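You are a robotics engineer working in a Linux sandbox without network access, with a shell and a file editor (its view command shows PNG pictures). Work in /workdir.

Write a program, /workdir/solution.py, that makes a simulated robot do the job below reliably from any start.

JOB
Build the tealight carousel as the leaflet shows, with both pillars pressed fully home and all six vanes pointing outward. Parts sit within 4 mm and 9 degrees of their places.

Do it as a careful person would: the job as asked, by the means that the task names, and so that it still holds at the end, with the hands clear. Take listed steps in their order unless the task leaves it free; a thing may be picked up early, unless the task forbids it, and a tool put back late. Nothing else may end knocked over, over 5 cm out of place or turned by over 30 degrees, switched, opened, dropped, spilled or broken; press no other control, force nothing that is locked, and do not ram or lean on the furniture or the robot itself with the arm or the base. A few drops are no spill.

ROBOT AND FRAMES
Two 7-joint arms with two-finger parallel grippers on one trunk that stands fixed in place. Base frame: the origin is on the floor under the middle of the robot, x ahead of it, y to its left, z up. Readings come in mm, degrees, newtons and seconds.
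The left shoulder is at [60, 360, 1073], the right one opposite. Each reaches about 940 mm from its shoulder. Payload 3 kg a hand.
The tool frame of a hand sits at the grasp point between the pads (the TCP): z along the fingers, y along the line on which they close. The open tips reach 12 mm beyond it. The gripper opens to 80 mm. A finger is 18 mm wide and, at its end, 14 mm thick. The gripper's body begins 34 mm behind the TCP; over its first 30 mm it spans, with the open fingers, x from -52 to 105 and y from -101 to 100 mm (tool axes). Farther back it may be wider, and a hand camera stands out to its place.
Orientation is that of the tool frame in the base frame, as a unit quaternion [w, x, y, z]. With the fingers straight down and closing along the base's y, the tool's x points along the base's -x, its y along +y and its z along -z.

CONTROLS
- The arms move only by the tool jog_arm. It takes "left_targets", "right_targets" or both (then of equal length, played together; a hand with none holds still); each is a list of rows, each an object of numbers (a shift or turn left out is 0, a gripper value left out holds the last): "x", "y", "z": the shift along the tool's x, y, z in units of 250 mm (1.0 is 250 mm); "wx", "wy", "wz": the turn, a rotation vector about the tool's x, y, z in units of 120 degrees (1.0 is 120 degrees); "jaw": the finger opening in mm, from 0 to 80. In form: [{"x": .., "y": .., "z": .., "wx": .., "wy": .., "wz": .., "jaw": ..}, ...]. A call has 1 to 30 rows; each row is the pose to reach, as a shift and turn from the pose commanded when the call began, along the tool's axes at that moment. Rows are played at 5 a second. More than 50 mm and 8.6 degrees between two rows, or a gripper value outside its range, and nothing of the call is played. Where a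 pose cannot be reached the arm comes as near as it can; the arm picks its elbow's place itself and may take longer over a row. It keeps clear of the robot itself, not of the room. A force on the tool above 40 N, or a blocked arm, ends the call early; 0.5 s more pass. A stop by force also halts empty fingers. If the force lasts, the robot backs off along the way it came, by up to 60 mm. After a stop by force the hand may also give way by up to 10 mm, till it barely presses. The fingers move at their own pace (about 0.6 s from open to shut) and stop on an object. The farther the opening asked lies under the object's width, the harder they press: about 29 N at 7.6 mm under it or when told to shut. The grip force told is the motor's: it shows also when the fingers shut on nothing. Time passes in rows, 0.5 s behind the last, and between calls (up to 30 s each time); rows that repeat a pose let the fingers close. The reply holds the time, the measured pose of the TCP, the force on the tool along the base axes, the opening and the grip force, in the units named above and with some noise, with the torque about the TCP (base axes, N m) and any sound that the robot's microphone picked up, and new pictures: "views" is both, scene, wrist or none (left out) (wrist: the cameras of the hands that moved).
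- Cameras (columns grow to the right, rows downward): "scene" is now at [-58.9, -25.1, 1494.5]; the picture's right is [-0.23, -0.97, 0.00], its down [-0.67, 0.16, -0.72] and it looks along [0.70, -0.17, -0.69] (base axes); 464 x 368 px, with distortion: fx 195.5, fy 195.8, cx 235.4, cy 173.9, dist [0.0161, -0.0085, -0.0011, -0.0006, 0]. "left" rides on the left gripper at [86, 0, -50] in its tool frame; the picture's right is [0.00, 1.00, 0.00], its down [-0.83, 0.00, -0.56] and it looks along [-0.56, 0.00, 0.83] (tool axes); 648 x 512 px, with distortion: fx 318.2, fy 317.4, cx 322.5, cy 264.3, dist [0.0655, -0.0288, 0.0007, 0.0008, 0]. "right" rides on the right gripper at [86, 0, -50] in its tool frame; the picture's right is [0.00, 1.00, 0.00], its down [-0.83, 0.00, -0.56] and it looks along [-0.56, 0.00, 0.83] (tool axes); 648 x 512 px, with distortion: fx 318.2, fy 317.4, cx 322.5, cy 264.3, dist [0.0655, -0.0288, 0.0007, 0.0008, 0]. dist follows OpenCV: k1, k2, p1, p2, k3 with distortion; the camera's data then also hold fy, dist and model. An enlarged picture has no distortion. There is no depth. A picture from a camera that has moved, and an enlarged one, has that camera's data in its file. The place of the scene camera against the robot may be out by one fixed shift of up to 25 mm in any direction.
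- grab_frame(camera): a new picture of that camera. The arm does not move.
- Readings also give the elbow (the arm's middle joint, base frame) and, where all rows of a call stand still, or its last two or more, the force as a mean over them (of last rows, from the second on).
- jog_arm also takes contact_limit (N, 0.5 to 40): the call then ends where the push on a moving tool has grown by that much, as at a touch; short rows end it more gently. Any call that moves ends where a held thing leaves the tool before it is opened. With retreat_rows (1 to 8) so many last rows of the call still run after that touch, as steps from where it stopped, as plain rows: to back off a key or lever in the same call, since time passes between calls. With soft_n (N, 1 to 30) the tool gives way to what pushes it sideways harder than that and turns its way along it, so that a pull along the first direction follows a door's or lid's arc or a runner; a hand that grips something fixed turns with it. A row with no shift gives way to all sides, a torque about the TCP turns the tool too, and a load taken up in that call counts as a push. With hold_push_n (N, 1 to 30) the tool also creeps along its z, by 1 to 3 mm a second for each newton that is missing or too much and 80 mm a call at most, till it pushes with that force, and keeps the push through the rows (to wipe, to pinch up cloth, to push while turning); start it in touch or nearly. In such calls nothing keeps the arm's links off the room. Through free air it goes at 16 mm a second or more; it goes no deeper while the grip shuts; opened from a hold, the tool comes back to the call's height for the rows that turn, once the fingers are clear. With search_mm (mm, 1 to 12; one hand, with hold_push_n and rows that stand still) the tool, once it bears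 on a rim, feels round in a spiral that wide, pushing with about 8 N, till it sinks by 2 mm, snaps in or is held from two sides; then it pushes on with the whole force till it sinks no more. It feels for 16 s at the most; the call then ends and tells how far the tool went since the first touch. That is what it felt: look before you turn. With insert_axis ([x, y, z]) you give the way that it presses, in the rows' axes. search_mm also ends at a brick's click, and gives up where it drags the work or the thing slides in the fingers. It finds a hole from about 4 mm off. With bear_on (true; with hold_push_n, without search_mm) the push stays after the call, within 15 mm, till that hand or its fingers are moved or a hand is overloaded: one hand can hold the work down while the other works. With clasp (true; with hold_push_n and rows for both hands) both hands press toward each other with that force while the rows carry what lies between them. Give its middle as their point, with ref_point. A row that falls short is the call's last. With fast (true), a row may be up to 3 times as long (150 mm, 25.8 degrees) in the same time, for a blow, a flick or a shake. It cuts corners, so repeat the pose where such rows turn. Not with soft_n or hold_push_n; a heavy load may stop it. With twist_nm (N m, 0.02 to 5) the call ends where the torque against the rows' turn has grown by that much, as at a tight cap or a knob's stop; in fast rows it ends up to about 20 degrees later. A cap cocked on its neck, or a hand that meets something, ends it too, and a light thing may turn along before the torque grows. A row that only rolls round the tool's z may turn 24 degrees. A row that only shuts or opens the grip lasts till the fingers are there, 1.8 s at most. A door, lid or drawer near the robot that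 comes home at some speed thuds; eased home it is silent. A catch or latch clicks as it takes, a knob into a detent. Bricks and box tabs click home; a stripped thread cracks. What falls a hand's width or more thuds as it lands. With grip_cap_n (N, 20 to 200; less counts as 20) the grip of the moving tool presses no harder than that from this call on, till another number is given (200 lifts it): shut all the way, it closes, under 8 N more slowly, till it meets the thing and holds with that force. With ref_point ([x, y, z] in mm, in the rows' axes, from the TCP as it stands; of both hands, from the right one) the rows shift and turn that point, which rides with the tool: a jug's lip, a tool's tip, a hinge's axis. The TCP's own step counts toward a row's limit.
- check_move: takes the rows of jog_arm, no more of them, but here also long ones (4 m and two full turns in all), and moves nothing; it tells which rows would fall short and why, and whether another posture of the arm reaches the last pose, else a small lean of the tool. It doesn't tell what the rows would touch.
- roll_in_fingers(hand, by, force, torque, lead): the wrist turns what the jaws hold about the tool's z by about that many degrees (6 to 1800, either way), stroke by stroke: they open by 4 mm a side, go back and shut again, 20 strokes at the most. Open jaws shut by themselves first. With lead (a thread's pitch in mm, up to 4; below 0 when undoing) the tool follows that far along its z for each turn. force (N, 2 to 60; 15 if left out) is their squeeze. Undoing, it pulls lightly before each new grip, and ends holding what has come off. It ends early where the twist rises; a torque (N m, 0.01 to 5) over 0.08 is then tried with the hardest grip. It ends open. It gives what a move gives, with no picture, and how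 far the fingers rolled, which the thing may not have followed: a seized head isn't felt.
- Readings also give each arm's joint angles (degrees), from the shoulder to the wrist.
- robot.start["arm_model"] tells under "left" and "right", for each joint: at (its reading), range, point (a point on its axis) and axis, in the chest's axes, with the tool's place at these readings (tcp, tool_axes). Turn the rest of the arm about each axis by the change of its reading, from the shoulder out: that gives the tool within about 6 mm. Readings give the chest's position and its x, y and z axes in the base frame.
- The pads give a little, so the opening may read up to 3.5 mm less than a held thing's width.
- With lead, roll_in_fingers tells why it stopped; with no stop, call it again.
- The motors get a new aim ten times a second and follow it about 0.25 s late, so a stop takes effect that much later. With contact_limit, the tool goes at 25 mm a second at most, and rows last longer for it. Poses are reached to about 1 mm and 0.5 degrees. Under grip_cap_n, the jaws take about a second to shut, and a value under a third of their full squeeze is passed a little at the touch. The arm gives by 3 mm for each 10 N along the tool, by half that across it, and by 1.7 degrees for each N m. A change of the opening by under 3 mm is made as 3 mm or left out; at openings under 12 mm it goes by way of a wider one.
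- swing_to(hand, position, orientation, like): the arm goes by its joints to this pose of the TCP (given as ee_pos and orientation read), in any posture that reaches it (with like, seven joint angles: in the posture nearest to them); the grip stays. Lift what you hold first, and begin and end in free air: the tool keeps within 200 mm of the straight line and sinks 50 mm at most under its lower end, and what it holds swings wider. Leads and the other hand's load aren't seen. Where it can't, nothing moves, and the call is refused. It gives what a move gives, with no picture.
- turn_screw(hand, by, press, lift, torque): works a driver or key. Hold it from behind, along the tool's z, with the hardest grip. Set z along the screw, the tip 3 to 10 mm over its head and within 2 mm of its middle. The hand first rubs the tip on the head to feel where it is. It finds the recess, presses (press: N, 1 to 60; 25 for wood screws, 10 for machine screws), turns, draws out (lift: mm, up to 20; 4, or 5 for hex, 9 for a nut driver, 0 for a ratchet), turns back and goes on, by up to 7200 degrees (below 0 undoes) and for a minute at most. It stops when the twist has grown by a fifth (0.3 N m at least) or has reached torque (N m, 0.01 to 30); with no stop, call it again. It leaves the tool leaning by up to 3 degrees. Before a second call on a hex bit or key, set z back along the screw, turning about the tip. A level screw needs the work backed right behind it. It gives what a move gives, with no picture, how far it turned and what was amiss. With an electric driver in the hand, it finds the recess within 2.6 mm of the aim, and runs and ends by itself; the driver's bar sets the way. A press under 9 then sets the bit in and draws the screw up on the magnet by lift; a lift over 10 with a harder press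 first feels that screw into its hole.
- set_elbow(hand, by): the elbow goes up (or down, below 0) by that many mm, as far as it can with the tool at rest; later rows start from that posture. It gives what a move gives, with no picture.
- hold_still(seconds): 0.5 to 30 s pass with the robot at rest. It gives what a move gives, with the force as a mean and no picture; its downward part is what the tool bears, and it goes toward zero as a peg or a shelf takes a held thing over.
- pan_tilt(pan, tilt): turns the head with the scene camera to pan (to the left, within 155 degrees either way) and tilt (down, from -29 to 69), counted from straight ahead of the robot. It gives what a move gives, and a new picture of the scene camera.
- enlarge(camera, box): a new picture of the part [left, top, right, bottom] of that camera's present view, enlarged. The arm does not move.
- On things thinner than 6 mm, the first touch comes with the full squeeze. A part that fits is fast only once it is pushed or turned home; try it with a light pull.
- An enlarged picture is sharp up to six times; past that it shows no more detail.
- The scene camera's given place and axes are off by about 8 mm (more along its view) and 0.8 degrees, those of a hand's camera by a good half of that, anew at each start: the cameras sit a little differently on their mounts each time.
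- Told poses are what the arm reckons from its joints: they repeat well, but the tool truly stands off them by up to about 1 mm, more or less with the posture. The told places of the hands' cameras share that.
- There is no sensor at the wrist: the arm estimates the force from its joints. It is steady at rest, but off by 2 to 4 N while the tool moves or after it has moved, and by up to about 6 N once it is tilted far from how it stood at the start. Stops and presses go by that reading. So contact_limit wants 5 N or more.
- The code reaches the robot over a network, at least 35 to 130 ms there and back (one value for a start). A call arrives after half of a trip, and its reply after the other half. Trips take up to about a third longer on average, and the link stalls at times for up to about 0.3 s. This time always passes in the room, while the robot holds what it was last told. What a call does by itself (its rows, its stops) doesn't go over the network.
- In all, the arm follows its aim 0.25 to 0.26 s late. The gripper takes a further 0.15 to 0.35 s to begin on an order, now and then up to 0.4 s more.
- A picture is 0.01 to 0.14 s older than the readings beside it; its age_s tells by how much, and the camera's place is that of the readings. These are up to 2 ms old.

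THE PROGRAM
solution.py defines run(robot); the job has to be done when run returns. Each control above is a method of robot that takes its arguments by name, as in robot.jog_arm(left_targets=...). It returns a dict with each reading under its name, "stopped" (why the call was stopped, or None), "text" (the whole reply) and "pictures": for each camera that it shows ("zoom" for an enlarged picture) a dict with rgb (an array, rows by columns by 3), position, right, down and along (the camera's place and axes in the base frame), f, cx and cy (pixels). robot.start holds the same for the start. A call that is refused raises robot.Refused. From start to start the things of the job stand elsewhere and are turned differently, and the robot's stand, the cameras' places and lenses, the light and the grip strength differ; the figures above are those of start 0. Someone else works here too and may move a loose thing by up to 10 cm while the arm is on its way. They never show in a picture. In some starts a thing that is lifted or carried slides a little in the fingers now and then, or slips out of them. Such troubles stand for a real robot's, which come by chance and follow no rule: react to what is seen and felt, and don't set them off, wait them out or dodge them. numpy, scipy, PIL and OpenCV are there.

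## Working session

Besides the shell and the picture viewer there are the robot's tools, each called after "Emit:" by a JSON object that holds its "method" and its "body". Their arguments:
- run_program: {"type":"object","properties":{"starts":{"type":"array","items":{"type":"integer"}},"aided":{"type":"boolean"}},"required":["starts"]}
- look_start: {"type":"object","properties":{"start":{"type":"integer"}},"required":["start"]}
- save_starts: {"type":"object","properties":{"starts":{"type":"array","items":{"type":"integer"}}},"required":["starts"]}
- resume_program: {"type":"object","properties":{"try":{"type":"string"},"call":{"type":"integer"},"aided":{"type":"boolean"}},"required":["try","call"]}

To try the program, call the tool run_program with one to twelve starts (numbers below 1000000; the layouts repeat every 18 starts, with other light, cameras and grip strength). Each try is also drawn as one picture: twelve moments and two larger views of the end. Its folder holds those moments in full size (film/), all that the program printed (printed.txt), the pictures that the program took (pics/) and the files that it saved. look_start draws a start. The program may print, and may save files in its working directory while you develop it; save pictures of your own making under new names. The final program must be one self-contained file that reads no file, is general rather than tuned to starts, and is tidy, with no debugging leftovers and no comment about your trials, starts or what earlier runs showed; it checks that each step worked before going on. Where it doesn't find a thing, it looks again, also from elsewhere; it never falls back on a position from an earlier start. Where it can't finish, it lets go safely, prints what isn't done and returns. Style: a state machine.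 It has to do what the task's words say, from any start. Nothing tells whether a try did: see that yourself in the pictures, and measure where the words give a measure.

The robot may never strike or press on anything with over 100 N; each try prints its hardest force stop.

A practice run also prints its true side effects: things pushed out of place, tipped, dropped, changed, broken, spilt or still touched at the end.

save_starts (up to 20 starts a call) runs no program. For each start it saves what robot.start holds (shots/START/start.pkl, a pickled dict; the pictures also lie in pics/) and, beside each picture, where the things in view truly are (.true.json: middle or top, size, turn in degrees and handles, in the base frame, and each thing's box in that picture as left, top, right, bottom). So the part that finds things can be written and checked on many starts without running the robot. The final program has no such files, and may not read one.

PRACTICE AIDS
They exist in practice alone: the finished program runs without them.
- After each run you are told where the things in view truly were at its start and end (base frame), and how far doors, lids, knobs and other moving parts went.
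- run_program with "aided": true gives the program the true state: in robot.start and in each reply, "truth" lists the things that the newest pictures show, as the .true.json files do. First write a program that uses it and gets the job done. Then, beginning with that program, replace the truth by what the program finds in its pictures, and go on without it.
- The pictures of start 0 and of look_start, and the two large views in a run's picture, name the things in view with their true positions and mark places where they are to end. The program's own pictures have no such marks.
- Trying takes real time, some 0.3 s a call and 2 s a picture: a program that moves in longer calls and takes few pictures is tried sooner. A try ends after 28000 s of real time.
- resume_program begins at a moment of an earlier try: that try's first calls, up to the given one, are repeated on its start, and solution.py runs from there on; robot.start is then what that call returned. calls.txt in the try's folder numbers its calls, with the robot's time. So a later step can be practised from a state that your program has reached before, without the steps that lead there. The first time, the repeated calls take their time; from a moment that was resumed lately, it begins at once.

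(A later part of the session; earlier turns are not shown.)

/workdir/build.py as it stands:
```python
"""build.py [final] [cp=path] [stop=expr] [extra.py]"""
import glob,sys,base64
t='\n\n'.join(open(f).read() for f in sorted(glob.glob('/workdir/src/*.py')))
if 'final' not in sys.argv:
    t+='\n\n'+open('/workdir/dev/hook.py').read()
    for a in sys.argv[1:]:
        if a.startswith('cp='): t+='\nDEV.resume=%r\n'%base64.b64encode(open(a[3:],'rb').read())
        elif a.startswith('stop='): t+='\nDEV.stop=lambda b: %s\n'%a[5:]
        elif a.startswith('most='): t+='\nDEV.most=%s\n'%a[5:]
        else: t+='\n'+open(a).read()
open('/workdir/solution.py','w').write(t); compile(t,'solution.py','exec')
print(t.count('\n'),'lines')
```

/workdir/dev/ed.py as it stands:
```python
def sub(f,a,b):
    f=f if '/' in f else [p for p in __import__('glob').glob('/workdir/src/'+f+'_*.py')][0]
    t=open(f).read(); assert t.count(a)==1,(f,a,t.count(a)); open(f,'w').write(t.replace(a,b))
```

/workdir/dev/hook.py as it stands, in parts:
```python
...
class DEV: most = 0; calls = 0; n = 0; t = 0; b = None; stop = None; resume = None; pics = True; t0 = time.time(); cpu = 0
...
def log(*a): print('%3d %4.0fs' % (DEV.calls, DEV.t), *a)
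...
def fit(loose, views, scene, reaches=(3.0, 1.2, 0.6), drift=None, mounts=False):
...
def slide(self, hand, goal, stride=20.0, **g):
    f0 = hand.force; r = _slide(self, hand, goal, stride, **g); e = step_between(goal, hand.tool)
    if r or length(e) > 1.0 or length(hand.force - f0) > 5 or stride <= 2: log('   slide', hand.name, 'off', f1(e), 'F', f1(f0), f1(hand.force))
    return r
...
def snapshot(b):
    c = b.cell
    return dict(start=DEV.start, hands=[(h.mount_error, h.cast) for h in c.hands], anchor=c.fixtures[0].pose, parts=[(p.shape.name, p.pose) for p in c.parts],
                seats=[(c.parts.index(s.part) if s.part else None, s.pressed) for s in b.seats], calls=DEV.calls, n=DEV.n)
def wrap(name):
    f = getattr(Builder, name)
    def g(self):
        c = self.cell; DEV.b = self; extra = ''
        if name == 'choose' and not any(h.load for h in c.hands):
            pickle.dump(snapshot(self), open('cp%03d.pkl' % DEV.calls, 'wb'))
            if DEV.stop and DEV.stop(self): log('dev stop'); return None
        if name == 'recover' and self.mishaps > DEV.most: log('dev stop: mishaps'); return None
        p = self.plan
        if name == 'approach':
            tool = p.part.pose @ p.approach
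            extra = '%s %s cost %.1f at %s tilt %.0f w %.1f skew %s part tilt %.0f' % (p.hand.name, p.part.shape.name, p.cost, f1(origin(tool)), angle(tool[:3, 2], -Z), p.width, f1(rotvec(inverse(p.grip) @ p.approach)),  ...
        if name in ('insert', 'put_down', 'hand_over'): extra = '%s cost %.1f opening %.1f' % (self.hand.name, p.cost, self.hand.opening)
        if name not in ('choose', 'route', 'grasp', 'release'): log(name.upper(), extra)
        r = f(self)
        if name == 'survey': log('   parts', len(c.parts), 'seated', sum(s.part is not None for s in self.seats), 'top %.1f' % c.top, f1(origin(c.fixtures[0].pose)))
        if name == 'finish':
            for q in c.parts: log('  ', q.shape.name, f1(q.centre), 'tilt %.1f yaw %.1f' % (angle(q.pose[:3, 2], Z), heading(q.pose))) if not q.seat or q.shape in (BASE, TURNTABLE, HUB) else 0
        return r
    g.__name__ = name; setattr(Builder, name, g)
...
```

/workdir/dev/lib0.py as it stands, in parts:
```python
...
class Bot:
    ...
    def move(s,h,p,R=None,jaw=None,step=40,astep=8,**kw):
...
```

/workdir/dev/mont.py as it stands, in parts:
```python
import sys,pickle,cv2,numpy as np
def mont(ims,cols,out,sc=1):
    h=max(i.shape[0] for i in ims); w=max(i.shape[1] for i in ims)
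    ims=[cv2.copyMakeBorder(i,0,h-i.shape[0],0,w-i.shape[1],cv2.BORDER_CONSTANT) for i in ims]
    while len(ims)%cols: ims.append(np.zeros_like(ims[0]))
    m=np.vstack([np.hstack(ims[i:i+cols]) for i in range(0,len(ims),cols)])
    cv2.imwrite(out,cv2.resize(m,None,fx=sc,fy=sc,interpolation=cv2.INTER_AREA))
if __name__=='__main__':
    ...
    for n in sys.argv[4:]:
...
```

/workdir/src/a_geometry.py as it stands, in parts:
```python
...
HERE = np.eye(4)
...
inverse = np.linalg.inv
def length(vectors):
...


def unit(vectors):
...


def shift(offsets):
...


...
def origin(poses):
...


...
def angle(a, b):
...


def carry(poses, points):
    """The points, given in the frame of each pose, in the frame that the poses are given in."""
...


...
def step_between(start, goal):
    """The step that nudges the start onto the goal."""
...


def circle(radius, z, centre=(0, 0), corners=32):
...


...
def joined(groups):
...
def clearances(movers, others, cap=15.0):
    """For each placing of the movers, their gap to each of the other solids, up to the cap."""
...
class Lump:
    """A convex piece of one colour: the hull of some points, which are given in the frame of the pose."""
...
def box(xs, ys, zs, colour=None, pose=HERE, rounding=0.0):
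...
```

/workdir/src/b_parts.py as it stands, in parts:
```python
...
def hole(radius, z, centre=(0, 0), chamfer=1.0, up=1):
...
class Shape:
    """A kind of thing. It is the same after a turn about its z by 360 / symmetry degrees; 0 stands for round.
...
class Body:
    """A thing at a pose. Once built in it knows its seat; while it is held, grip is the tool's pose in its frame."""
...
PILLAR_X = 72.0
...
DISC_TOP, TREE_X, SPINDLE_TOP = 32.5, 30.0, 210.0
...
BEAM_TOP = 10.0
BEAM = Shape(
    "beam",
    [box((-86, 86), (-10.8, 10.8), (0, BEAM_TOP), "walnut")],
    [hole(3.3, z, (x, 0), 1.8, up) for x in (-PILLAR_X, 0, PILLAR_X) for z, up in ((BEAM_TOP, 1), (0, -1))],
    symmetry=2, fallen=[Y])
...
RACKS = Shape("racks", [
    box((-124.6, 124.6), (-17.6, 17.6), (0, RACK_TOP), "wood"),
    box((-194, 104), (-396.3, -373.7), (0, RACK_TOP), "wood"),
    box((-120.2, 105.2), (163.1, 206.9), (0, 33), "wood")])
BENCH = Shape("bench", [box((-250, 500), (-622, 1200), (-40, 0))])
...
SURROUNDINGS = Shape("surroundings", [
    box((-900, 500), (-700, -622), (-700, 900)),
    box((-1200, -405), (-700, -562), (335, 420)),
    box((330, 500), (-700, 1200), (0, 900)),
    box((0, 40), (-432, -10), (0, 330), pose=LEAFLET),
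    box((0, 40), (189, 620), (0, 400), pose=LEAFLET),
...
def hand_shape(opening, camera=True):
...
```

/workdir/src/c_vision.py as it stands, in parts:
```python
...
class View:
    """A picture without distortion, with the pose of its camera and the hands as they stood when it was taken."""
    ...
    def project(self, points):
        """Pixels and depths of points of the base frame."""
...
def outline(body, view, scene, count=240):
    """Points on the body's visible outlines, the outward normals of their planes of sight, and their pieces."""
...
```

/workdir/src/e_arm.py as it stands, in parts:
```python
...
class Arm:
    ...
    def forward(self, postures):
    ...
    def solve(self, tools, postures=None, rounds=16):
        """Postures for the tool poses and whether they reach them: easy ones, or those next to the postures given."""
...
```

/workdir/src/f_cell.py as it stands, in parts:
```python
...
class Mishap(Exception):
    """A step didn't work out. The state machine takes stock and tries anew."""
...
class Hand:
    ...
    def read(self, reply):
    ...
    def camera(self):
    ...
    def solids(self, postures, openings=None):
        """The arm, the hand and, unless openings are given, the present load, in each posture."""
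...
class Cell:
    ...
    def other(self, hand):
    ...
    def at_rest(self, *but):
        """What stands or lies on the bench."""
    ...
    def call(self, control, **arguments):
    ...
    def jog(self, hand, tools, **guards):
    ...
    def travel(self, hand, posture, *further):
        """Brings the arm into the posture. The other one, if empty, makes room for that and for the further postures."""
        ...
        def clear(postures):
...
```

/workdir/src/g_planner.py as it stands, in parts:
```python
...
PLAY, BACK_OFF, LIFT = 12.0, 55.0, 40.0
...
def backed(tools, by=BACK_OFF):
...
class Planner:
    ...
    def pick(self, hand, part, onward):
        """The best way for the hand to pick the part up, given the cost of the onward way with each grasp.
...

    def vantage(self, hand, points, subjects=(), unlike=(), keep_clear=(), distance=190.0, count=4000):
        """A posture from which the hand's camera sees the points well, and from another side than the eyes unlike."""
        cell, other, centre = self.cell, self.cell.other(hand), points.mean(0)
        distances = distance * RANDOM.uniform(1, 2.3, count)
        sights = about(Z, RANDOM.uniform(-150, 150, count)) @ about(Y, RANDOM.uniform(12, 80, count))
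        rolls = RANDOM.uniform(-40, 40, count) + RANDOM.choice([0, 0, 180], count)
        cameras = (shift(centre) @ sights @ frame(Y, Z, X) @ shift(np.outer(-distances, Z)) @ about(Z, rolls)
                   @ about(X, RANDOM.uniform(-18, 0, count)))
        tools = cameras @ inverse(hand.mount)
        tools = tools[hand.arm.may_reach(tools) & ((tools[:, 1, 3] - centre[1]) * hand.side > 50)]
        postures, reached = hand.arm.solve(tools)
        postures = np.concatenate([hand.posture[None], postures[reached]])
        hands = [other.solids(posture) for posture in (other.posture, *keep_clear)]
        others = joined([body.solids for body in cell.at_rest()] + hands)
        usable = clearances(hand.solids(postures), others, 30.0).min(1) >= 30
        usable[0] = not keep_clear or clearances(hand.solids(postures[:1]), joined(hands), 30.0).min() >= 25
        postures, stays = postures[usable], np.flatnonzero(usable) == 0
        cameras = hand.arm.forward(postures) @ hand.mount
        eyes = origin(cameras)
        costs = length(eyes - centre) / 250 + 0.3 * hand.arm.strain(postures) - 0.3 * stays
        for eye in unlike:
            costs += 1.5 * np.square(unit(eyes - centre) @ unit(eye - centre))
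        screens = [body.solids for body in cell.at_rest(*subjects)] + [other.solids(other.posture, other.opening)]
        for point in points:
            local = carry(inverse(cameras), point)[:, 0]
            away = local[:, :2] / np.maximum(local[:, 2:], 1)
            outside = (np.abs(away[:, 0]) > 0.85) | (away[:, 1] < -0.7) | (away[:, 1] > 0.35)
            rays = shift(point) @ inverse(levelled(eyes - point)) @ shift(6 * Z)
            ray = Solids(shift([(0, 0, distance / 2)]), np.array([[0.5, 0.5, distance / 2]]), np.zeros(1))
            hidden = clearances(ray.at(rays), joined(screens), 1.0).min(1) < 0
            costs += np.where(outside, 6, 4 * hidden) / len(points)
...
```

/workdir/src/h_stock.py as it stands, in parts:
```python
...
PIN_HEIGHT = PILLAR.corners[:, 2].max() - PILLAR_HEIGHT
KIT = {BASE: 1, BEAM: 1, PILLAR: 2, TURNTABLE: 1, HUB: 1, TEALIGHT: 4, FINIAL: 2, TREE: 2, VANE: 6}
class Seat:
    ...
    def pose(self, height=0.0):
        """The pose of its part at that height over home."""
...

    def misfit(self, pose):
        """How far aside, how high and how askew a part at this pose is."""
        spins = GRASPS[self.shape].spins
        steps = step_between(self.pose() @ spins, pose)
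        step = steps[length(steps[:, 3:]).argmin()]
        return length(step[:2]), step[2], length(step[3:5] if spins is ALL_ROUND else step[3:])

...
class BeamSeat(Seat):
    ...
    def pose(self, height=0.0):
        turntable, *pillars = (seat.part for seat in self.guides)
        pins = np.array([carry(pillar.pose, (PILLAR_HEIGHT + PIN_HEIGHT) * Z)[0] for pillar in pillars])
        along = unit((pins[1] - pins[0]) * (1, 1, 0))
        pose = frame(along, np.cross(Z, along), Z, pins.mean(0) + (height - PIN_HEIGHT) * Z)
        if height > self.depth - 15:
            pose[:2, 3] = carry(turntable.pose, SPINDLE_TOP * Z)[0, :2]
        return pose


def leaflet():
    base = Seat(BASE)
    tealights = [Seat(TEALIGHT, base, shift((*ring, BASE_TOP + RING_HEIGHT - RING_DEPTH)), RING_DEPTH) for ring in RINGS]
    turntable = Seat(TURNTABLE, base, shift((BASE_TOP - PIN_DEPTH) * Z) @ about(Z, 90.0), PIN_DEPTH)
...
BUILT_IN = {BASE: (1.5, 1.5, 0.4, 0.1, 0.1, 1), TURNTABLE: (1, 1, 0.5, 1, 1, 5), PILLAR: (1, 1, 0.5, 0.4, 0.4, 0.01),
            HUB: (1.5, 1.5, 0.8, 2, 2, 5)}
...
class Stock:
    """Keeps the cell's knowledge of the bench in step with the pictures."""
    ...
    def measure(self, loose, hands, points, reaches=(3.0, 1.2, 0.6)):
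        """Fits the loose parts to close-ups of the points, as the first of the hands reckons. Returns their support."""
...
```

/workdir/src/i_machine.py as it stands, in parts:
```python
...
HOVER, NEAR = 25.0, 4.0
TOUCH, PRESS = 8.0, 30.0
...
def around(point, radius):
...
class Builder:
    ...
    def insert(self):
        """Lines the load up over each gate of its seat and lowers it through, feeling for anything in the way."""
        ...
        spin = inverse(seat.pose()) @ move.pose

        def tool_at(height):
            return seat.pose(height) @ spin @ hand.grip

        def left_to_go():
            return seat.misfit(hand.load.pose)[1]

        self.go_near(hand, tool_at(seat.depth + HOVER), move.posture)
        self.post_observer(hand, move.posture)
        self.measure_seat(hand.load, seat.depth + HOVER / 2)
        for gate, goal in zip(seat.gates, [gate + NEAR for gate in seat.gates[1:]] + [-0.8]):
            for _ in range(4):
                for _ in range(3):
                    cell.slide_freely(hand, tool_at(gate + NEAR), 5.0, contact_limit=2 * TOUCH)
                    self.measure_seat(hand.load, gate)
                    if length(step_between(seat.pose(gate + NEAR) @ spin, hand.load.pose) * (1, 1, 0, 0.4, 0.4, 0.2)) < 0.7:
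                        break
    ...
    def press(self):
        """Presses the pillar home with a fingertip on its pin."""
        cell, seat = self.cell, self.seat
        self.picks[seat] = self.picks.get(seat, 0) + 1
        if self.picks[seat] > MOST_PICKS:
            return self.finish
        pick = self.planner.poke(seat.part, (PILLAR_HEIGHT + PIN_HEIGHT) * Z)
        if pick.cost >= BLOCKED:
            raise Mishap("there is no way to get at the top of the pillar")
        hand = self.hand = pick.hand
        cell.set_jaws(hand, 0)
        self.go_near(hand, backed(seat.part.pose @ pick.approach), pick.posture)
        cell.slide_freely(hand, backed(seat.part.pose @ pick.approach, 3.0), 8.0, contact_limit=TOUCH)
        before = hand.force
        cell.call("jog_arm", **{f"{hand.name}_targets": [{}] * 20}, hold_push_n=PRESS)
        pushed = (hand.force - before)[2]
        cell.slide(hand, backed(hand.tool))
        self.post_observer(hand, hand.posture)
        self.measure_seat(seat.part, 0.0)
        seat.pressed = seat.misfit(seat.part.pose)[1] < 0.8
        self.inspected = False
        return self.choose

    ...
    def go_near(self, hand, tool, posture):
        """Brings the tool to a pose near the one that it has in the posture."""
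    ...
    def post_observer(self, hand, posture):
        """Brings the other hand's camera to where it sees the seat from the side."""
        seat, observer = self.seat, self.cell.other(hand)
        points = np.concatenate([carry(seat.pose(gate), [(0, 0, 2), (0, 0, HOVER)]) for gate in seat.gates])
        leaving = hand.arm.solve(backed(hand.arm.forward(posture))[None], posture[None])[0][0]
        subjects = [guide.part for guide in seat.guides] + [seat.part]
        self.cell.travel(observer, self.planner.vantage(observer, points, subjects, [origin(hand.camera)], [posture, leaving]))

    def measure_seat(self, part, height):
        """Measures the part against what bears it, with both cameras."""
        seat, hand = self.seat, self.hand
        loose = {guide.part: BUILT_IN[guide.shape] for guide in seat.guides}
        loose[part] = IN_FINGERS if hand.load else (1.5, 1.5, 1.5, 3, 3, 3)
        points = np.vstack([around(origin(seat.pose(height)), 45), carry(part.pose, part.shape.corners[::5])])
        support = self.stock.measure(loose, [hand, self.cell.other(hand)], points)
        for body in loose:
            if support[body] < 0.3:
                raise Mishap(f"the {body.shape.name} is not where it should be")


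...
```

```bash
cd /workdir && python3 - <<'EOF'
import sys; sys.path.insert(0,'dev')
from ed import sub
sub('g','''    def vantage(self, hand, points, subjects=(), unlike=(), keep_clear=(), distance=190.0, count=4000):
        """A posture from which the hand's camera sees the points well, and from another side than the eyes unlike."""''',
'''    def vantage(self, hand, points, subject, keep_clear, distance=190.0, count=4000):
        """A posture from which the hand's camera sees the points from low down, crosswise to the other hand's camera.

        The subject doesn't count as hiding them. The other arm must be free to take the postures to keep clear.
        """''')
sub('g','''        usable[0] = not keep_clear or clearances(hand.solids(postures[:1]), joined(hands), 30.0).min() >= 25
''','''        usable[0] = clearances(hand.solids(postures[:1]), joined(hands), 30.0).min() >= 25
''')
sub('g','''        for eye in unlike:
            costs += 1.5 * np.square(unit(eyes - centre) @ unit(eye - centre))
        screens = [body.solids for body in cell.at_rest(*subjects)]''','''        costs += 1.5 * np.square(unit(eyes - centre) @ np.array([unit((origin(other.camera) - centre) * (1, 1, 0)), Z]).T).sum(1)
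        screens = [body.solids for body in cell.at_rest(subject)]''')
sub('i','''        points = np.concatenate([carry(seat.pose(gate), [(0, 0, 2), (0, 0, HOVER)]) for gate in seat.gates])
        leaving = hand.arm.solve(backed(hand.arm.forward(posture))[None], posture[None])[0][0]
        subjects = [guide.part for guide in seat.guides] + [seat.part]
        self.cell.travel(observer, self.planner.vantage(observer, points, subjects, [origin(hand.camera)], [posture, leaving]))
''','''        leaving = hand.arm.solve(backed(hand.arm.forward(posture))[None], posture[None])[0][0]
        self.cell.travel(observer, self.planner.vantage(observer, seat.sights(), seat.part, [posture, leaving]))
''')
sub('i','''        points = np.vstack([around(origin(seat.pose(height)), 45), carry(part.pose, part.shape.corners[::5])])
        support = self.stock.measure(loose, [hand, self.cell.other(hand)], points)
        for body in loose:
            if support[body] < 0.3:
                raise Mishap(f"the {body.shape.name} is not where it should be")
''','''        points = np.vstack([around(origin(seat.pose(height)), 45), seat.sights(), carry(part.pose, part.shape.corners)])
        support = self.stock.measure(loose, [hand, self.cell.other(hand)], points)
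        if support.pop(part) < 0.3:
            raise Mishap(f"the {part.shape.name} is not where it should be")
        if max(support.values()) < 0.3:
            raise Mishap(f"the place for the {part.shape.name} is not where it was")
''')
sub('i','''        self.go_near(hand, tool_at(seat.depth + HOVER), move.posture)
        self.post_observer''','''        if seat.shape is BEAM:
            # From straight above, the beam hides its pins from the hand's own camera.
            self.go_near(hand, shift(-50 * X) @ tool_at(seat.depth + HOVER) @ shift(35 * X), move.posture)
            self.stock.measure({guide.part: BUILT_IN[guide.shape] for guide in seat.guides}, [hand], seat.sights())
        self.go_near(hand, tool_at(seat.depth + HOVER), move.posture)
        self.post_observer''')
sub('i','''        before = hand.force
        cell.call("jog_arm", **{f"{hand.name}_targets": [{}] * 20}, hold_push_n=PRESS)
        pushed = (hand.force - before)[2]
        cell.slide(hand, backed(hand.tool))
''','''        cell.jog(hand, np.tile(hand.tool, (20, 1, 1)), hold_push_n=PRESS)
        seat.part.pose = seat.pose(np.clip(seat.misfit(hand.tool @ inverse(pick.grip))[1], 0, seat.depth))
        cell.slide(hand, backed(hand.tool, BACK_OFF + 20))
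''')
sub('h','''    def misfit(self, pose):''','''    def sights(self):
        """The points that have to be in view while the part goes in."""
        return carry(self.pose(self.depth), [(0, 0, 2), (0, 0, 25)])

    def misfit(self, pose):''')
sub('h','''            pose[:2, 3] = carry(turntable.pose, SPINDLE_TOP * Z)[0, :2]
        return pose
''','''            pose[:2, 3] = carry(turntable.pose, SPINDLE_TOP * Z)[0, :2]
        return pose

    def sights(self):
        pins = carry(self.pose(), [(x, 0, z) for x in (-PILLAR_X, 0, PILLAR_X) for z in (4, PIN_HEIGHT + 2)])
        return np.vstack([pins, super().sights()])
''')
EOF
ls runs/014_start2/*.pkl | grep cp; python3 build.py cp=runs/014_start2/cp396.pkl
```

```text
runs/014_start2/cp209.pkl
runs/014_start2/cp237.pkl
runs/014_start2/cp250.pkl
runs/014_start2/cp269.pkl
runs/014_start2/cp297.pkl
runs/014_start2/cp325.pkl
runs/014_start2/cp333.pkl
runs/014_start2/cp341.pkl
runs/014_start2/cp349.pkl
runs/014_start2/cp380.pkl
runs/014_start2/cp388.pkl
runs/014_start2/cp396.pkl
2175 lines
```

```bash
cd /workdir && head -3 runs/014_start2/calls.txt; tail -2 runs/014_start2/calls.txt; grep -n " 601\.\| 600\." runs/014_start2/calls.txt
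```

```text
1 2.2 s swing_to
2 3.3 s hold_still
3 3.4 s enlarge
411 628.0 s enlarge
412 628.1 s enlarge
393:393 600.0 s jog_arm
394:394 601.3 s hold_still
395:395 601.4 s enlarge
396:396 601.5 s enlarge
```

Emit:
{"method": "resume_program", "body": {"try": "014_start2", "call": 396}}

```text
start 2: the program ran to its end; ended at 665 s after 44 calls; force stops 0; side effects: none; picture: runs/015_start2/film.png
truly, at the start (base frame, mm): carousel base middle [818.0, -261.0, 755.0], turned 83.0 degrees; scented tealight middle [648.0, -100.0, 748.0], turned 48.0 degrees; scented tealight middle [705.0, 44.0, 748.0], turned -167.0 degrees; scented tealight middle [637.0, 114.0, 748.0], turned -112.0 degrees; scented tealight middle [573.0, -88.0, 748.0], turned 51.0 degrees; finial middle [658.0, -348.0, 753.0], turned 1.0 degrees; fir tree middle [775.0, -93.0, 772.0], turned -16.0 degrees; finial middle [563.0, -227.0, 753.0], turned -26.0 degrees; fir tree middle [841.0, 38.0, 772.0], turned -147.0 degrees; turntable middle [863.0, -131.0, 833.0], turned -169.0 degrees; cross beam middle [616.0, -236.0, 745.0], turned -99.0 degrees; rotor hub middle [621.0, 7.0, 760.0], turned -87.0 degrees; vane middle [581.0, -344.0, 750.0], turned 62.0 degrees; vane middle [672.0, -453.0, 764.0], turned -90.0 degrees; vane middle [724.0, -453.0, 764.0], turned -90.0 degrees; vane middle [776.0, -453.0, 764.0], turned -90.0 degrees
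truly, at the end (base frame, mm): carousel base middle [818.0, -261.0, 755.0], turned 83.0 degrees; scented tealight middle [883.0, -229.0, 772.0], turned -39.0 degrees; scented tealight middle [753.0, -293.0, 772.0], turned -57.0 degrees; scented tealight middle [873.0, -309.0, 772.0], turned -147.0 degrees; scented tealight middle [763.0, -213.0, 772.0], turned 31.0 degrees; finial middle [658.0, -348.0, 753.0], turned 1.0 degrees; fir tree middle [848.0, -265.0, 802.0], turned 100.0 degrees; finial middle [623.0, -214.0, 753.0], turned -18.0 degrees; turntable middle [818.0, -261.0, 849.0], turned 84.0 degrees; cross beam middle [819.0, -260.0, 897.0], turned -98.0 degrees; rotor hub middle [621.0, 7.0, 760.0], turned -87.0 degrees; vane middle [577.0, -341.0, 750.0], turned 74.0 degrees; vane middle [672.0, -453.0, 764.0], turned -90.0 degrees; vane middle [724.0, -453.0, 764.0], turned -90.0 degrees; vane middle [776.0, -453.0, 764.0], turned -90.0 degrees; vane middle [828.0, -453.0, 764.0], turned -90.0 degrees
397  603s APPROACH right beam cost 0.6 at [621.6 -199.9 755.1] tilt 1 w 21.6 skew [0.0 0.0 0.0] part tilt 1
402  610s    m061 beam 1.00 [0.5 0.3 0.1 -0.4 -0.0 -0.1] drift 
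407  618s    m062 beam 0.93 [-0.6 -0.0 -0.3 -0.0 -0.1 0.5] drift 
407  618s INSERT right cost 0.1 opening 21.4
411  623s    m063 turn 0.97 [-0.2 -0.3 -0.0 0.2 0.1 -2.8] | pill 0.93 [-0.2 0.1 -0.0 -0.0 -0.1 0.0] | pill 0.95 [-0.0 -0.4 -0.1 0.2 -0.0 -0.0] drift 
417  632s    m064 turn 1.00 [-0.1 -0.2 0.0 -0.1 0.0 0.5] | pill 0.99 [-0.2 0.1 -0.1 -0.1 -0.0 -0.0] | pill 0.95 [-0.1 0.2 -0.1 -0.1 -0.0 0.0] | beam 0.88 [0.2 -0.2 -0.2 -1.9 -0.1 -0.2] misfit [0.6 86.3 2.2] drift [-0.1 -0.1 0.3]
421  636s    m065 turn 0.99 [0.1 -0.0 -0.0 -0.1 -0.0 0.6] | pill 0.98 [-0.1 0.1 -0.1 -0.1 -0.0 -0.0] | pill 0.98 [-0.1 0.2 -0.1 -0.1 -0.0 0.0] | beam 0.91 [0.1 -0.1 -0.1 -0.8 0.0 -0.0] misfit [0.9 65.5 0.7] drift [-0.4 0.3 0.4]
422  638s    slide right off [0.2 -0.5 0.1 0.0 0.0 -0.1] F [0.7 0.0 1.7] [-0.1 -0.1 2.0]
423  642s    slide right off [0.1 0.2 -0.1 0.0 0.0 -0.1] F [-0.1 -0.1 2.0] [0.5 -0.5 1.8]
427  644s    m066 turn 0.99 [0.1 -0.0 -0.0 -0.1 0.0 0.3] | pill 0.97 [-0.2 -0.1 -0.1 -0.0 -0.0 -0.0] | pill 0.94 [-0.2 -0.1 -0.1 0.0 -0.1 -0.0] | beam 0.87 [0.2 -0.1 -0.0 -0.5 0.0 -0.0] misfit [0.3 26.4 0.7] drift [-0.5 0.2 0.4]
428  648s    slide right off [0.6 0.0 1.0 -0.2 -0.2 0.2] F [0.5 -0.6 1.7] [0.6 -0.6 3.4]
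433  653s    m067 turn 0.95 [-0.1 0.0 -0.0 0.0 -0.1 0.4] | pill 0.98 [-0.1 -0.0 -0.1 -0.1 0.0 -0.0] | pill 0.97 [0.1 -0.1 -0.2 -0.0 0.0 0.0] | beam 0.89 [-0.6 -0.1 -0.5 0.5 2.9 -0.1] misfit [0.2 -0.1 2.7] drift [-0.6 0.0 0.6]
433  653s APPROACH right finial cost 0.6 at [563.0 -226.5 755.8] tilt 1 w 18.0 skew [0.0 0.0 0.0] part tilt 1
440  665s    m068 fini 0.06 [2.3 0.4 0.1 -0.1 0.1 -0.0] drift 
While in state 'approach': the finial is not where it was.
440  665s dev stop: mishaps
440  665s end; real 152 s, cpu 3 s, mishaps 1
```

```bash
cd /workdir/runs/015_start2 && python3 -c "
import cv2,numpy as np
cv2.imwrite('/workdir/pics/m.png',np.vstack([cv2.imread('m066.jpg'),cv2.imread('m067.jpg')]))"
```

```text
(no output)
```

View /workdir/pics/m.png

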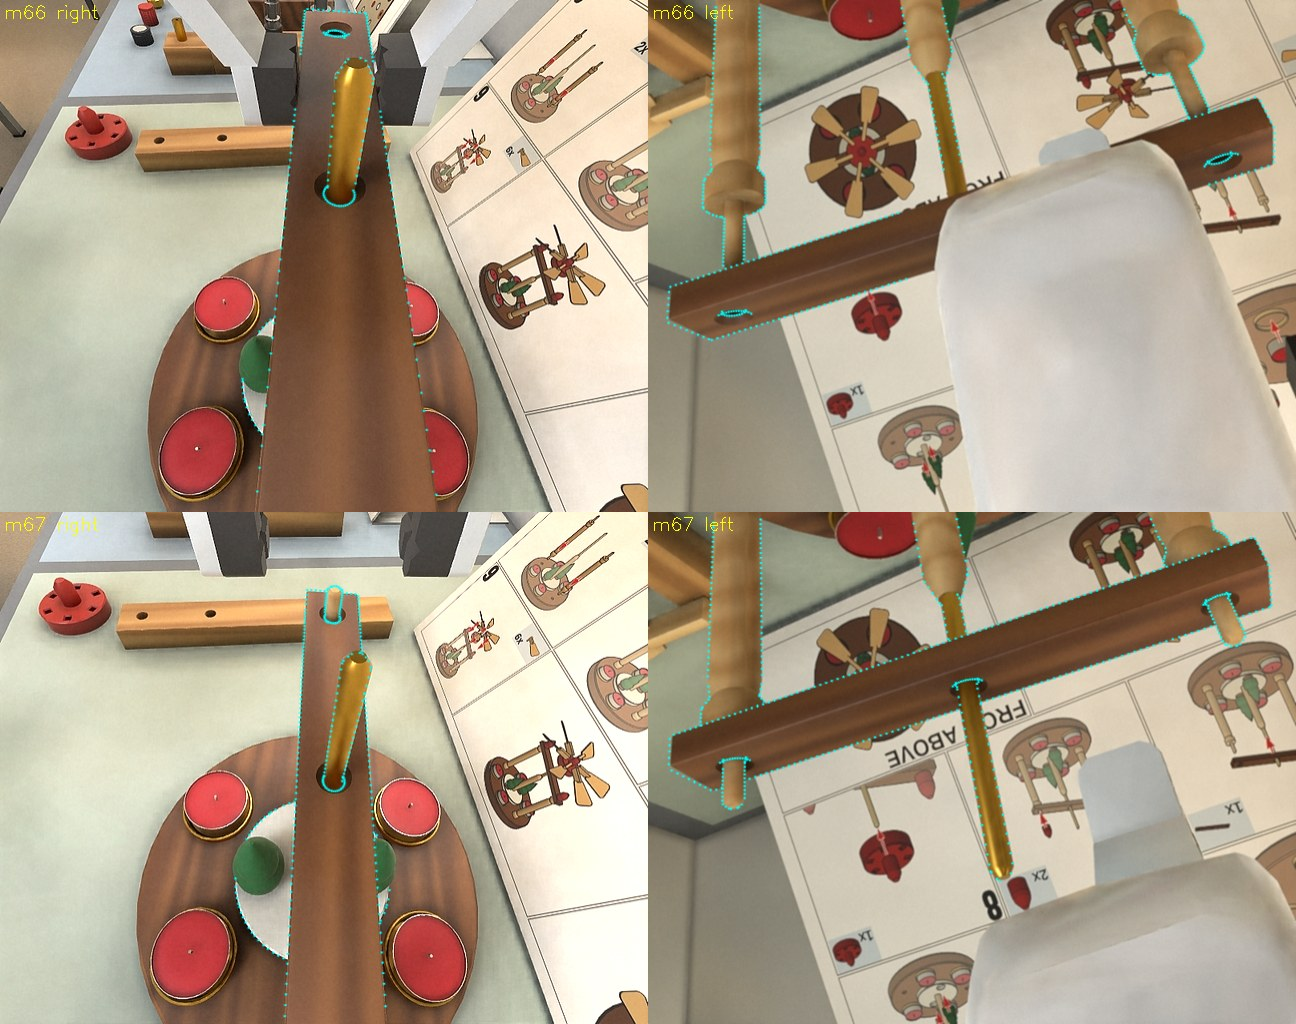

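```bash
cd /workdir && cat dev/lib.py | head -40; cat > dev/refit.py <<'EOF'
import glob,pickle,sys
exec('\n\n'.join(open(f).read() for f in sorted(glob.glob('/workdir/src/*.py'))))
np.set_printoptions(precision=1,suppress=True,linewidth=200)
SH={S.name:S for S in list(KIT)+[RACKS,BENCH,SURROUNDINGS]}
def f1(v): return '[' + ' '.join('%.1f' % x for x in np.ravel(v)) + ']'
def load(path,over={},after=False):
    d=pickle.load(open(path,'rb')); S=dict(SH,**over); loose={}
    for n,before,grip,sl,aft in d['loose']:
        b=Body(S[n],aft if after else before); b.grip=grip; loose[b]=sl
    scene=[Body(S[n],p) for n,p in d['scene']]+list(loose); views=[]
    for v in d['views']:
        bl=[Body(hand_shape(round(o),h!=v['hand']),t) for h,t,o in d['hands']]
        views.append(View(dict(rgb=cv2.imdecode(v['jpg'],1),f=v['f'],cx=v['cx'],cy=v['cy']),v['pose'],v['hand'],v['cast'],bl))
    return loose,views,scene,d
def refit(path,over={},after=False,slack={},out=None,reaches=None,times=1):
    loose,views,scene,d=load(path,over,after); before={b:b.pose for b in loose}; piv={b:b.pivot for b in loose}
    loose={b:slack.get(b.shape.name,s) for b,s in loose.items()}
    for _ in range(times): sup=fit(loose,views,scene,reaches or d['reaches'],d['drift'])[0]
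    txt=' | '.join('%s %.2f %s'%(b.shape.name[:4],sup[b],f1(step_between(HERE,inverse(piv[b])@b.pose@inverse(before[b])@piv[b]))) for b in loose)
    if out:
        ims=[]
        for v in views:
            v.pose=v.fitted; im=np.clip(v.rgb[...,::-1]*1.2,0,255).astype('u1').copy()
            for b in loose:
                pts=outline(b,v,scene,200)[0]
                if len(pts):
                    for x,y in v.project(carry(b.pose,pts))[0]: cv2.circle(im,(int(x*16),int(y*16)),8,(255,255,0),-1,cv2.LINE_AA,4)
            ims.append(cv2.resize(im[::-1,::-1],(648,512)))
        cv2.imwrite(out,np.hstack(ims))
    return txt,sup,loose
EOF
cat > dev/t12.py <<'EOF'
exec(open('/workdir/dev/refit.py').read())
def beam(w,h,b,r=3.3,c=1.8,L=86):
    pts=[(sx*(L-ex),sy*(w-ey),z) for sx in(-1,1) for sy in(-1,1) for z0,s in((0,1),(h,-1)) for ex,ey,z in((0,b,z0+s*b),(b,0,z0+s*b),(b,b,z0))]
    return Shape('beam',[Lump(np.array(pts,float),'walnut')],[hole(r,z,(x,0),c,up) for x in(-72,0,72) for z,up in((h,1),(0,-1))],2)
for args in [(10.8,10,.01),(11,10,.6),(11,10,1),(11,10,1.5),(11,10,1,3.5,2),(11,10,1,3.5,2.4),(11,10.5,1,3.5,2),(11,10,1,3.5,2,86.5)]:
    print(args, [refit('runs/015_start2/m%03d.pkl'%i,{'beam':beam(*args)})[0].split('|')[-1][6:] for i in (61,62,64,65,66,67)])
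EOF
python3 dev/t12.py
```

```text
import glob,pickle,sys,time,json
for _f in sorted(glob.glob('/workdir/src/*.py')): exec(compile(open(_f).read(),_f,'exec'))
np.set_printoptions(precision=2,suppress=True,linewidth=170)
sys.path.insert(0,'/workdir/dev')
from mont import mont
def load(n): return pickle.load(open('/workdir/'+n+'.pkl','rb'))
CAMP=np.array([86.,0,-50]); CAMR=Rotation.from_matrix(np.array([[0,1,0],[-0.828,0,-0.5607],[-0.5607,0,0.828]]).T).as_matrix()
DX0={'right':np.array([4.049, 2.329, -7.294, -0.255, -0.121, -0.647]),'left':np.array([3.978, 2.259, -5.319, 0.317, -0.181, 0.733])}
def mkview(p,dx=None):
    if isinstance(p,str): p=load(p)
    e,E=p['ee']; pose=frame(p['right'],p['down'],p['along'],e+E@CAMP)
    if dx is not None: pose=pose@(nudged(HERE,dx[p['hand']]) if dx[p['hand']].ndim==1 else dx[p['hand']])
    if 'dist' in p:
        K=np.array([[p['f'],0,p['cx']],[0,p['fy'],p['cy']],[0,0,1]]); N=K.copy(); N[1,1]=N[0,0]
        m=cv2.initUndistortRectifyMap(K,np.array(p['dist']),None,N,(648,512),cv2.CV_32FC1)
        p=dict(p,rgb=cv2.remap(p['rgb'],*m,cv2.INTER_CUBIC,borderMode=cv2.BORDER_REPLICATE))
    v=View(p,pose,p['hand'],np.array([0,0.1])); v.tool=frame(*E.T,e); v.raw=p; return v
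def overlay(view,bodies,scene=(),sc=1.0,crop=None,label=''):
    keep=view.pose; view.pose=getattr(view,'fitted',keep)
    im=np.clip(view.rgb[...,::-1]*1.25,0,255).astype('u1'); im=cv2.resize(im,None,fx=sc,fy=sc,interpolation=cv2.INTER_CUBIC); allp=[]
    for b in bodies:
        pts,_,_=outline(b,view,scene,400)
        if len(pts)==0: continue
        u=(view.project(carry(b.pose,pts))[0]+0.5)*sc-0.5; allp.append(u)
        for x,y in u: cv2.circle(im,(int(x*16),int(y*16)),10,(255,255,0),-1,cv2.LINE_AA,4)
    view.pose=keep
    if crop and allp:
        u=np.concatenate(allp); lo=np.maximum(u.min(0)-crop,0).astype(int); hi=(u.max(0)+crop).astype(int); im=im[lo[1]:hi[1],lo[0]:hi[0]]
    im=im[::-1,::-1].copy(); cv2.putText(im,label,(4,16),0,0.5,(0,255,255),1); return im
def residuals(b,views,scene=(),reach=1.0):
    """per sample: local point, outward normal, signed distance of the found edge outside the model"""
    out=[]
    for v in views:
        keep=v.pose; v.pose=getattr(v,'fitted',keep)
        pts,n,c=outline(b,v,scene,600)
        if len(pts)>5:
            w=carry(b.pose,pts); pl,s=edge_candidates(v,w,n@b.pose[:3,:3].T,b.shape.colours[c],reach)
            e=-(pl*((w-origin(v.pose))@v.pose[:3,:3])[:,None]).sum(-1); k=(s/(1+(e/reach*2)**2)).argmax(1); r=np.arange(len(k))
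            out.append(np.c_[pts,n,e[r,k],s[r,k]])
        v.pose=keep
(10.8, 10, 0.01) ['.99 [0.5 0.3 0.2 -0.4 -0.0 -0.1]', '.92 [-0.6 -0.0 -0.3 -0.0 -0.1 0.5]', '0.87 [0.1 -0.2 -0.2 -1.9 -0.1 -0.2]', '0.92 [0.1 -0.1 -0.1 -0.8 -0.0 -0.0]', '0.88 [0.2 -0.1 -0.0 -0.5 0.0 -0.0]', '0.87 [-0.6 -0.0 -0.4 0.5 2.8 -0.1]']
(11, 10, 0.6) ['.99 [0.5 0.5 -0.3 -0.0 0.3 -0.1]', '.91 [-0.8 -0.1 -0.2 -0.1 -0.2 0.5]', '0.88 [0.2 -0.2 -0.2 -1.7 -0.1 -0.2]', '0.93 [-0.1 -0.1 0.0 -0.3 -0.0 -0.0]', '0.88 [0.1 -0.0 0.1 0.4 -0.0 -0.0]', '0.88 [-0.4 0.0 -0.5 0.3 1.2 -0.1]']
(11, 10, 1) ['.99 [0.6 0.5 -0.1 -0.1 0.0 -0.1]', '.91 [-0.5 -0.1 -0.4 0.0 -0.1 0.5]', '0.88 [0.3 -0.2 -0.3 -1.4 -0.1 -0.2]', '0.93 [0.1 -0.0 -0.1 0.4 0.0 0.0]', '0.88 [0.1 0.0 -0.0 1.3 -0.0 0.0]', '0.90 [-0.2 0.0 -0.4 0.1 -0.2 -0.1]']
(11, 10, 1.5) ['.98 [0.6 0.4 0.0 -0.2 -0.0 -0.1]', '.90 [-0.1 -0.1 -0.7 0.1 0.1 0.5]', '0.88 [0.4 -0.1 -0.4 -1.0 -0.1 -0.2]', '0.92 [0.2 -0.0 -0.2 1.1 0.1 0.1]', '0.88 [0.2 0.0 -0.1 1.5 0.1 0.1]', '0.87 [0.1 -0.2 -0.4 -0.2 -2.5 -0.2]']
(11, 10, 1, 3.5, 2) ['.00 [0.6 0.6 -0.1 0.1 0.3 -0.0]', '.90 [-0.4 -0.1 -0.5 0.0 -0.2 0.5]', '0.88 [0.4 -0.2 -0.4 -1.4 -0.1 -0.2]', '0.93 [0.1 -0.0 -0.2 0.4 -0.0 0.0]', '0.87 [-0.0 0.0 -0.1 1.1 0.0 0.0]', '0.88 [-0.3 0.1 -0.3 0.1 -0.1 -0.1]']
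(11, 10, 1, 3.5, 2.4) ['.99 [0.6 0.8 -0.1 0.0 0.2 -0.0]', '.90 [-0.8 -0.1 -0.5 0.1 -0.2 0.5]', '0.88 [0.1 -0.2 -0.4 -1.4 -0.1 -0.2]', '0.93 [-0.1 -0.0 -0.2 0.3 -0.0 0.0]', '0.86 [-0.0 -0.0 -0.2 0.9 -0.0 0.0]', '0.86 [-0.3 0.1 -0.3 0.1 -0.1 -0.1]']
(11, 10.5, 1, 3.5, 2) ['.00 [0.5 0.4 -0.3 -0.0 0.3 -0.0]', '.90 [-0.4 -0.1 0.0 -0.0 -0.2 0.5]', '0.88 [0.5 -0.2 0.0 -2.2 -0.1 -0.2]', '0.93 [0.3 -0.2 0.2 -1.0 -0.0 -0.0]', '0.89 [0.0 -0.1 0.3 0.1 0.0 -0.0]', '0.89 [-0.4 0.1 -0.7 0.3 1.3 -0.1]']
(11, 10, 1, 3.5, 2, 86.5) ['.00 [0.6 0.5 -0.1 -0.1 0.2 -0.1]', '.90 [-0.5 -0.1 -0.4 0.1 -0.1 0.5]', '0.87 [0.2 -0.2 -0.3 -1.4 -0.1 -0.2]', '0.91 [-0.0 -0.0 -0.1 0.4 -0.0 0.0]', '0.84 [-0.2 -0.0 -0.1 1.0 0.0 0.0]', '0.87 [-0.3 -0.3 -0.3 0.1 -0.2 -0.1]']
```

```bash
cd /workdir && python3 - <<'EOF'
import sys; sys.path.insert(0,'dev')
from ed import sub
sub('a','''def box(xs, ys, zs, colour=None, pose=HERE, rounding=0.0):
    return Lump(np.array(list(itertools.product(xs, ys, zs)), float), colour, pose, rounding)
''','''def box(xs, ys, zs, colour=None, pose=HERE, rounding=0.0, bevel=0.0):
    corners = np.array(list(itertools.product(xs, ys, zs)), float)
    inward = bevel * np.sign(corners.mean(0) - corners)
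    return Lump(np.concatenate([corners + inward * (1 - axis) for axis in (X, Y, Z)]), colour, pose, rounding)
''')
sub('b','box((-86, 86), (-10.8, 10.8), (0, BEAM_TOP), "walnut")','box((-86, 86), (-11, 11), (0, BEAM_TOP), "walnut", bevel=0.9)')
sub('h','(1.5, 0.4, 1.5, 1.5, 6, 1.5)','(1.5, 0.4, 1.5, 0.7, 6, 0.7)')
EOF
python3 build.py cp=runs/015_start2/cp433.pkl most=1
```

```text
2179 lines
```

Emit:
{"method": "resume_program", "body": {"try": "015_start2", "call": 433}}

```text
start 2: the program ran to its end; ended at 714 s after 39 calls; force stops 0; side effects: none; picture: runs/016_start2/film.png
truly, at the start (base frame, mm): carousel base middle [818.0, -261.0, 755.0], turned 83.0 degrees; scented tealight middle [648.0, -100.0, 748.0], turned 48.0 degrees; scented tealight middle [705.0, 44.0, 748.0], turned -167.0 degrees; scented tealight middle [637.0, 114.0, 748.0], turned -112.0 degrees; scented tealight middle [573.0, -88.0, 748.0], turned 51.0 degrees; finial middle [658.0, -348.0, 753.0], turned 1.0 degrees; fir tree middle [775.0, -93.0, 772.0], turned -16.0 degrees; finial middle [563.0, -227.0, 753.0], turned -26.0 degrees; fir tree middle [841.0, 38.0, 772.0], turned -147.0 degrees; turntable middle [863.0, -131.0, 833.0], turned -169.0 degrees; cross beam middle [616.0, -236.0, 745.0], turned -99.0 degrees; rotor hub middle [621.0, 7.0, 760.0], turned -87.0 degrees; vane middle [581.0, -344.0, 750.0], turned 62.0 degrees; vane middle [672.0, -453.0, 764.0], turned -90.0 degrees; vane middle [724.0, -453.0, 764.0], turned -90.0 degrees; vane middle [776.0, -453.0, 764.0], turned -90.0 degrees
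truly, at the end (base frame, mm): carousel base middle [818.0, -261.0, 755.0], turned 83.0 degrees; scented tealight middle [883.0, -229.0, 772.0], turned -39.0 degrees; scented tealight middle [753.0, -293.0, 772.0], turned -57.0 degrees; scented tealight middle [873.0, -309.0, 772.0], turned -147.0 degrees; scented tealight middle [763.0, -213.0, 772.0], turned 31.0 degrees; finial middle [658.0, -348.0, 753.0], turned 1.0 degrees; fir tree middle [848.0, -265.0, 802.0], turned 100.0 degrees; finial middle [624.0, -214.0, 753.0], turned -23.0 degrees; fir tree middle [789.0, -258.0, 802.0], turned -42.0 degrees; turntable middle [818.0, -261.0, 849.0], turned 84.0 degrees; cross beam middle [819.0, -260.0, 897.0], turned -98.0 degrees; rotor hub middle [621.0, 7.0, 760.0], turned -87.0 degrees; vane middle [577.0, -341.0, 750.0], turned 74.0 degrees; vane middle [672.0, -453.0, 764.0], turned -90.0 degrees; vane middle [724.0, -453.0, 764.0], turned -90.0 degrees; vane middle [776.0, -453.0, 764.0], turned -90.0 degrees
434  655s APPROACH right finial cost 0.6 at [563.0 -226.5 755.8] tilt 1 w 18.0 skew [0.0 0.0 0.0] part tilt 1
441  666s    m068 fini 0.06 [2.0 -0.2 0.0 0.0 0.1 -0.0] drift 
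While in state 'approach': the finial is not where it was.
441  666s RECOVER 
445  674s SURVEY 
While in state 'survey': the base is not in sight.
472  714s dev stop: mishaps
472  714s end; real 57 s, cpu 10 s, mishaps 2
```

```bash
cd /workdir && python3 - <<'EOF'
import sys; sys.path.insert(0,'dev')
from ed import sub
sub('dev/hook.py',"def wrap(name):","""def pack(v): return dict(jpg=cv2.imencode('.webp', v.rgb.astype('u1'), [cv2.IMWRITE_WEBP_QUALITY, 97])[1], f=v.focal, cx=v.middle[0], cy=v.middle[1], pose=v.pose, hand=v.hand, cast=v.cast,
                        blockers=[(b.shape.name, b.pose, [(l.corners) for l in b.shape.lumps]) for b in v.blockers])
_confirm = Stock.confirm
def confirm(self, views):
    pickle.dump(dict(cp=snapshot(DEV.b), views=[pack(v) for v in views], held=[i for i, p in enumerate(self.cell.parts) if p.grip is not None]), open('sv%03d.pkl' % DEV.calls, 'wb'))
    before = {p: p.pose for p in self.cell.parts}; _confirm(self, views)
    if before: log('   confirm: gone', [(p.shape.name, f1(origin(q))) for p, q in before.items() if p not in self.cell.parts], 'moved', [(p.shape.name, f1(step_between(before[p], p.pose))) for p in self.cell.parts if length(origin(p.pose) - origin(before[p])) > 2])
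Stock.confirm = confirm
_search = search
def search(shape, *a, **k):
    f = _search(shape, *a, **k)
    if f.score < 1.1 or DEV.b.stock.surveys > 1: log('   search', shape.name, 'colour %.2f edges %.2f doubt %.2f' % f[1:], f1(origin(f.pose)), 'tilt %.0f' % angle(f.pose[:3, 2], Z))
    return f
def wrap(name):""")
EOF
python3 build.py cp=runs/015_start2/cp433.pkl most=1
```

```text
2192 lines
```

Emit:
{"method": "resume_program", "body": {"try": "015_start2", "call": 433}}

```text
start 2: the program ran to its end; ended at 714 s after 39 calls; force stops 0; side effects: none; picture: runs/017_start2/film.png
truly, at the start (base frame, mm): carousel base middle [818.0, -261.0, 755.0], turned 83.0 degrees; scented tealight middle [648.0, -100.0, 748.0], turned 48.0 degrees; scented tealight middle [705.0, 44.0, 748.0], turned -167.0 degrees; scented tealight middle [637.0, 114.0, 748.0], turned -112.0 degrees; scented tealight middle [573.0, -88.0, 748.0], turned 51.0 degrees; finial middle [658.0, -348.0, 753.0], turned 1.0 degrees; fir tree middle [775.0, -93.0, 772.0], turned -16.0 degrees; finial middle [563.0, -227.0, 753.0], turned -26.0 degrees; fir tree middle [841.0, 38.0, 772.0], turned -147.0 degrees; turntable middle [863.0, -131.0, 833.0], turned -169.0 degrees; cross beam middle [616.0, -236.0, 745.0], turned -99.0 degrees; rotor hub middle [621.0, 7.0, 760.0], turned -87.0 degrees; vane middle [581.0, -344.0, 750.0], turned 62.0 degrees; vane middle [672.0, -453.0, 764.0], turned -90.0 degrees; vane middle [724.0, -453.0, 764.0], turned -90.0 degrees; vane middle [776.0, -453.0, 764.0], turned -90.0 degrees
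truly, at the end (base frame, mm): carousel base middle [818.0, -261.0, 755.0], turned 83.0 degrees; scented tealight middle [883.0, -229.0, 772.0], turned -39.0 degrees; scented tealight middle [753.0, -293.0, 772.0], turned -57.0 degrees; scented tealight middle [873.0, -309.0, 772.0], turned -147.0 degrees; scented tealight middle [763.0, -213.0, 772.0], turned 31.0 degrees; finial middle [658.0, -348.0, 753.0], turned 1.0 degrees; fir tree middle [848.0, -265.0, 802.0], turned 100.0 degrees; finial middle [624.0, -214.0, 753.0], turned -27.0 degrees; fir tree middle [789.0, -258.0, 802.0], turned -42.0 degrees; turntable middle [818.0, -261.0, 849.0], turned 84.0 degrees; cross beam middle [819.0, -260.0, 897.0], turned -98.0 degrees; rotor hub middle [621.0, 7.0, 760.0], turned -87.0 degrees; vane middle [577.0, -341.0, 750.0], turned 74.0 degrees; vane middle [672.0, -453.0, 764.0], turned -90.0 degrees; vane middle [724.0, -453.0, 764.0], turned -90.0 degrees; vane middle [776.0, -453.0, 764.0], turned -90.0 degrees
434  655s APPROACH right finial cost 0.6 at [563.0 -226.5 755.8] tilt 1 w 18.0 skew [0.0 0.0 0.0] part tilt 1
441  666s    m068 fini 0.06 [3.6 1.4 0.1 -0.1 0.3 -0.0] drift 
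While in state 'approach': the finial is not where it was.
441  666s RECOVER 
445  674s SURVEY 
472  714s    search base colour 0.03 edges 0.53 doubt 0.00 [817.6 -261.1 739.7] tilt 0
472  714s    confirm: gone [('beam', '[818.0 -260.5 892.4]'), ('pillar', '[808.0 -331.8 764.6]'), ('pillar', '[826.8 -189.2 764.4]'), ('tealight', '[752.1 -292.2 765.2]'), ('tealight', '[883.8 -228.1 765.1]'), ('finial', '[566.6 -225.3 740.4]')] moved [('tealight', '[9.2 79.0 -1.0 2.3 -1.1 67.8]'), ('tealight', '[-8.9 -79.7 -1.1 2.3 -0.7 75.0]'), ('vane', '[3.1 -0.1 0.1 0.6 -0.2 6.8]')]
472  714s    search beam colour 0.20 edges 0.34 doubt 0.18 [966.2 -367.8 791.6] tilt 40
472  714s    search pillar colour 0.41 edges 0.86 doubt 0.00 [826.9 -189.6 763.7] tilt 0
472  714s    search pillar colour 0.31 edges 0.82 doubt 0.00 [808.7 -332.6 763.8] tilt 0
472  714s    search tealight colour 0.97 edges 0.68 doubt 0.18 [762.0 -213.2 764.6] tilt 3
472  714s    search tealight colour 0.54 edges 0.16 doubt 0.18 [866.7 -306.7 768.6] tilt 57
472  714s    search finial colour 0.76 edges 1.00 doubt 0.00 [623.5 -214.4 740.2] tilt 1
472  714s    parts 18 seated 4 top 740.2 [794.5 -25.1 740.2]
While in state 'choose': there is no way to get at a tealight.
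472  714s dev stop: mishaps
472  714s end; real 34 s, cpu 13 s, mishaps 2
```

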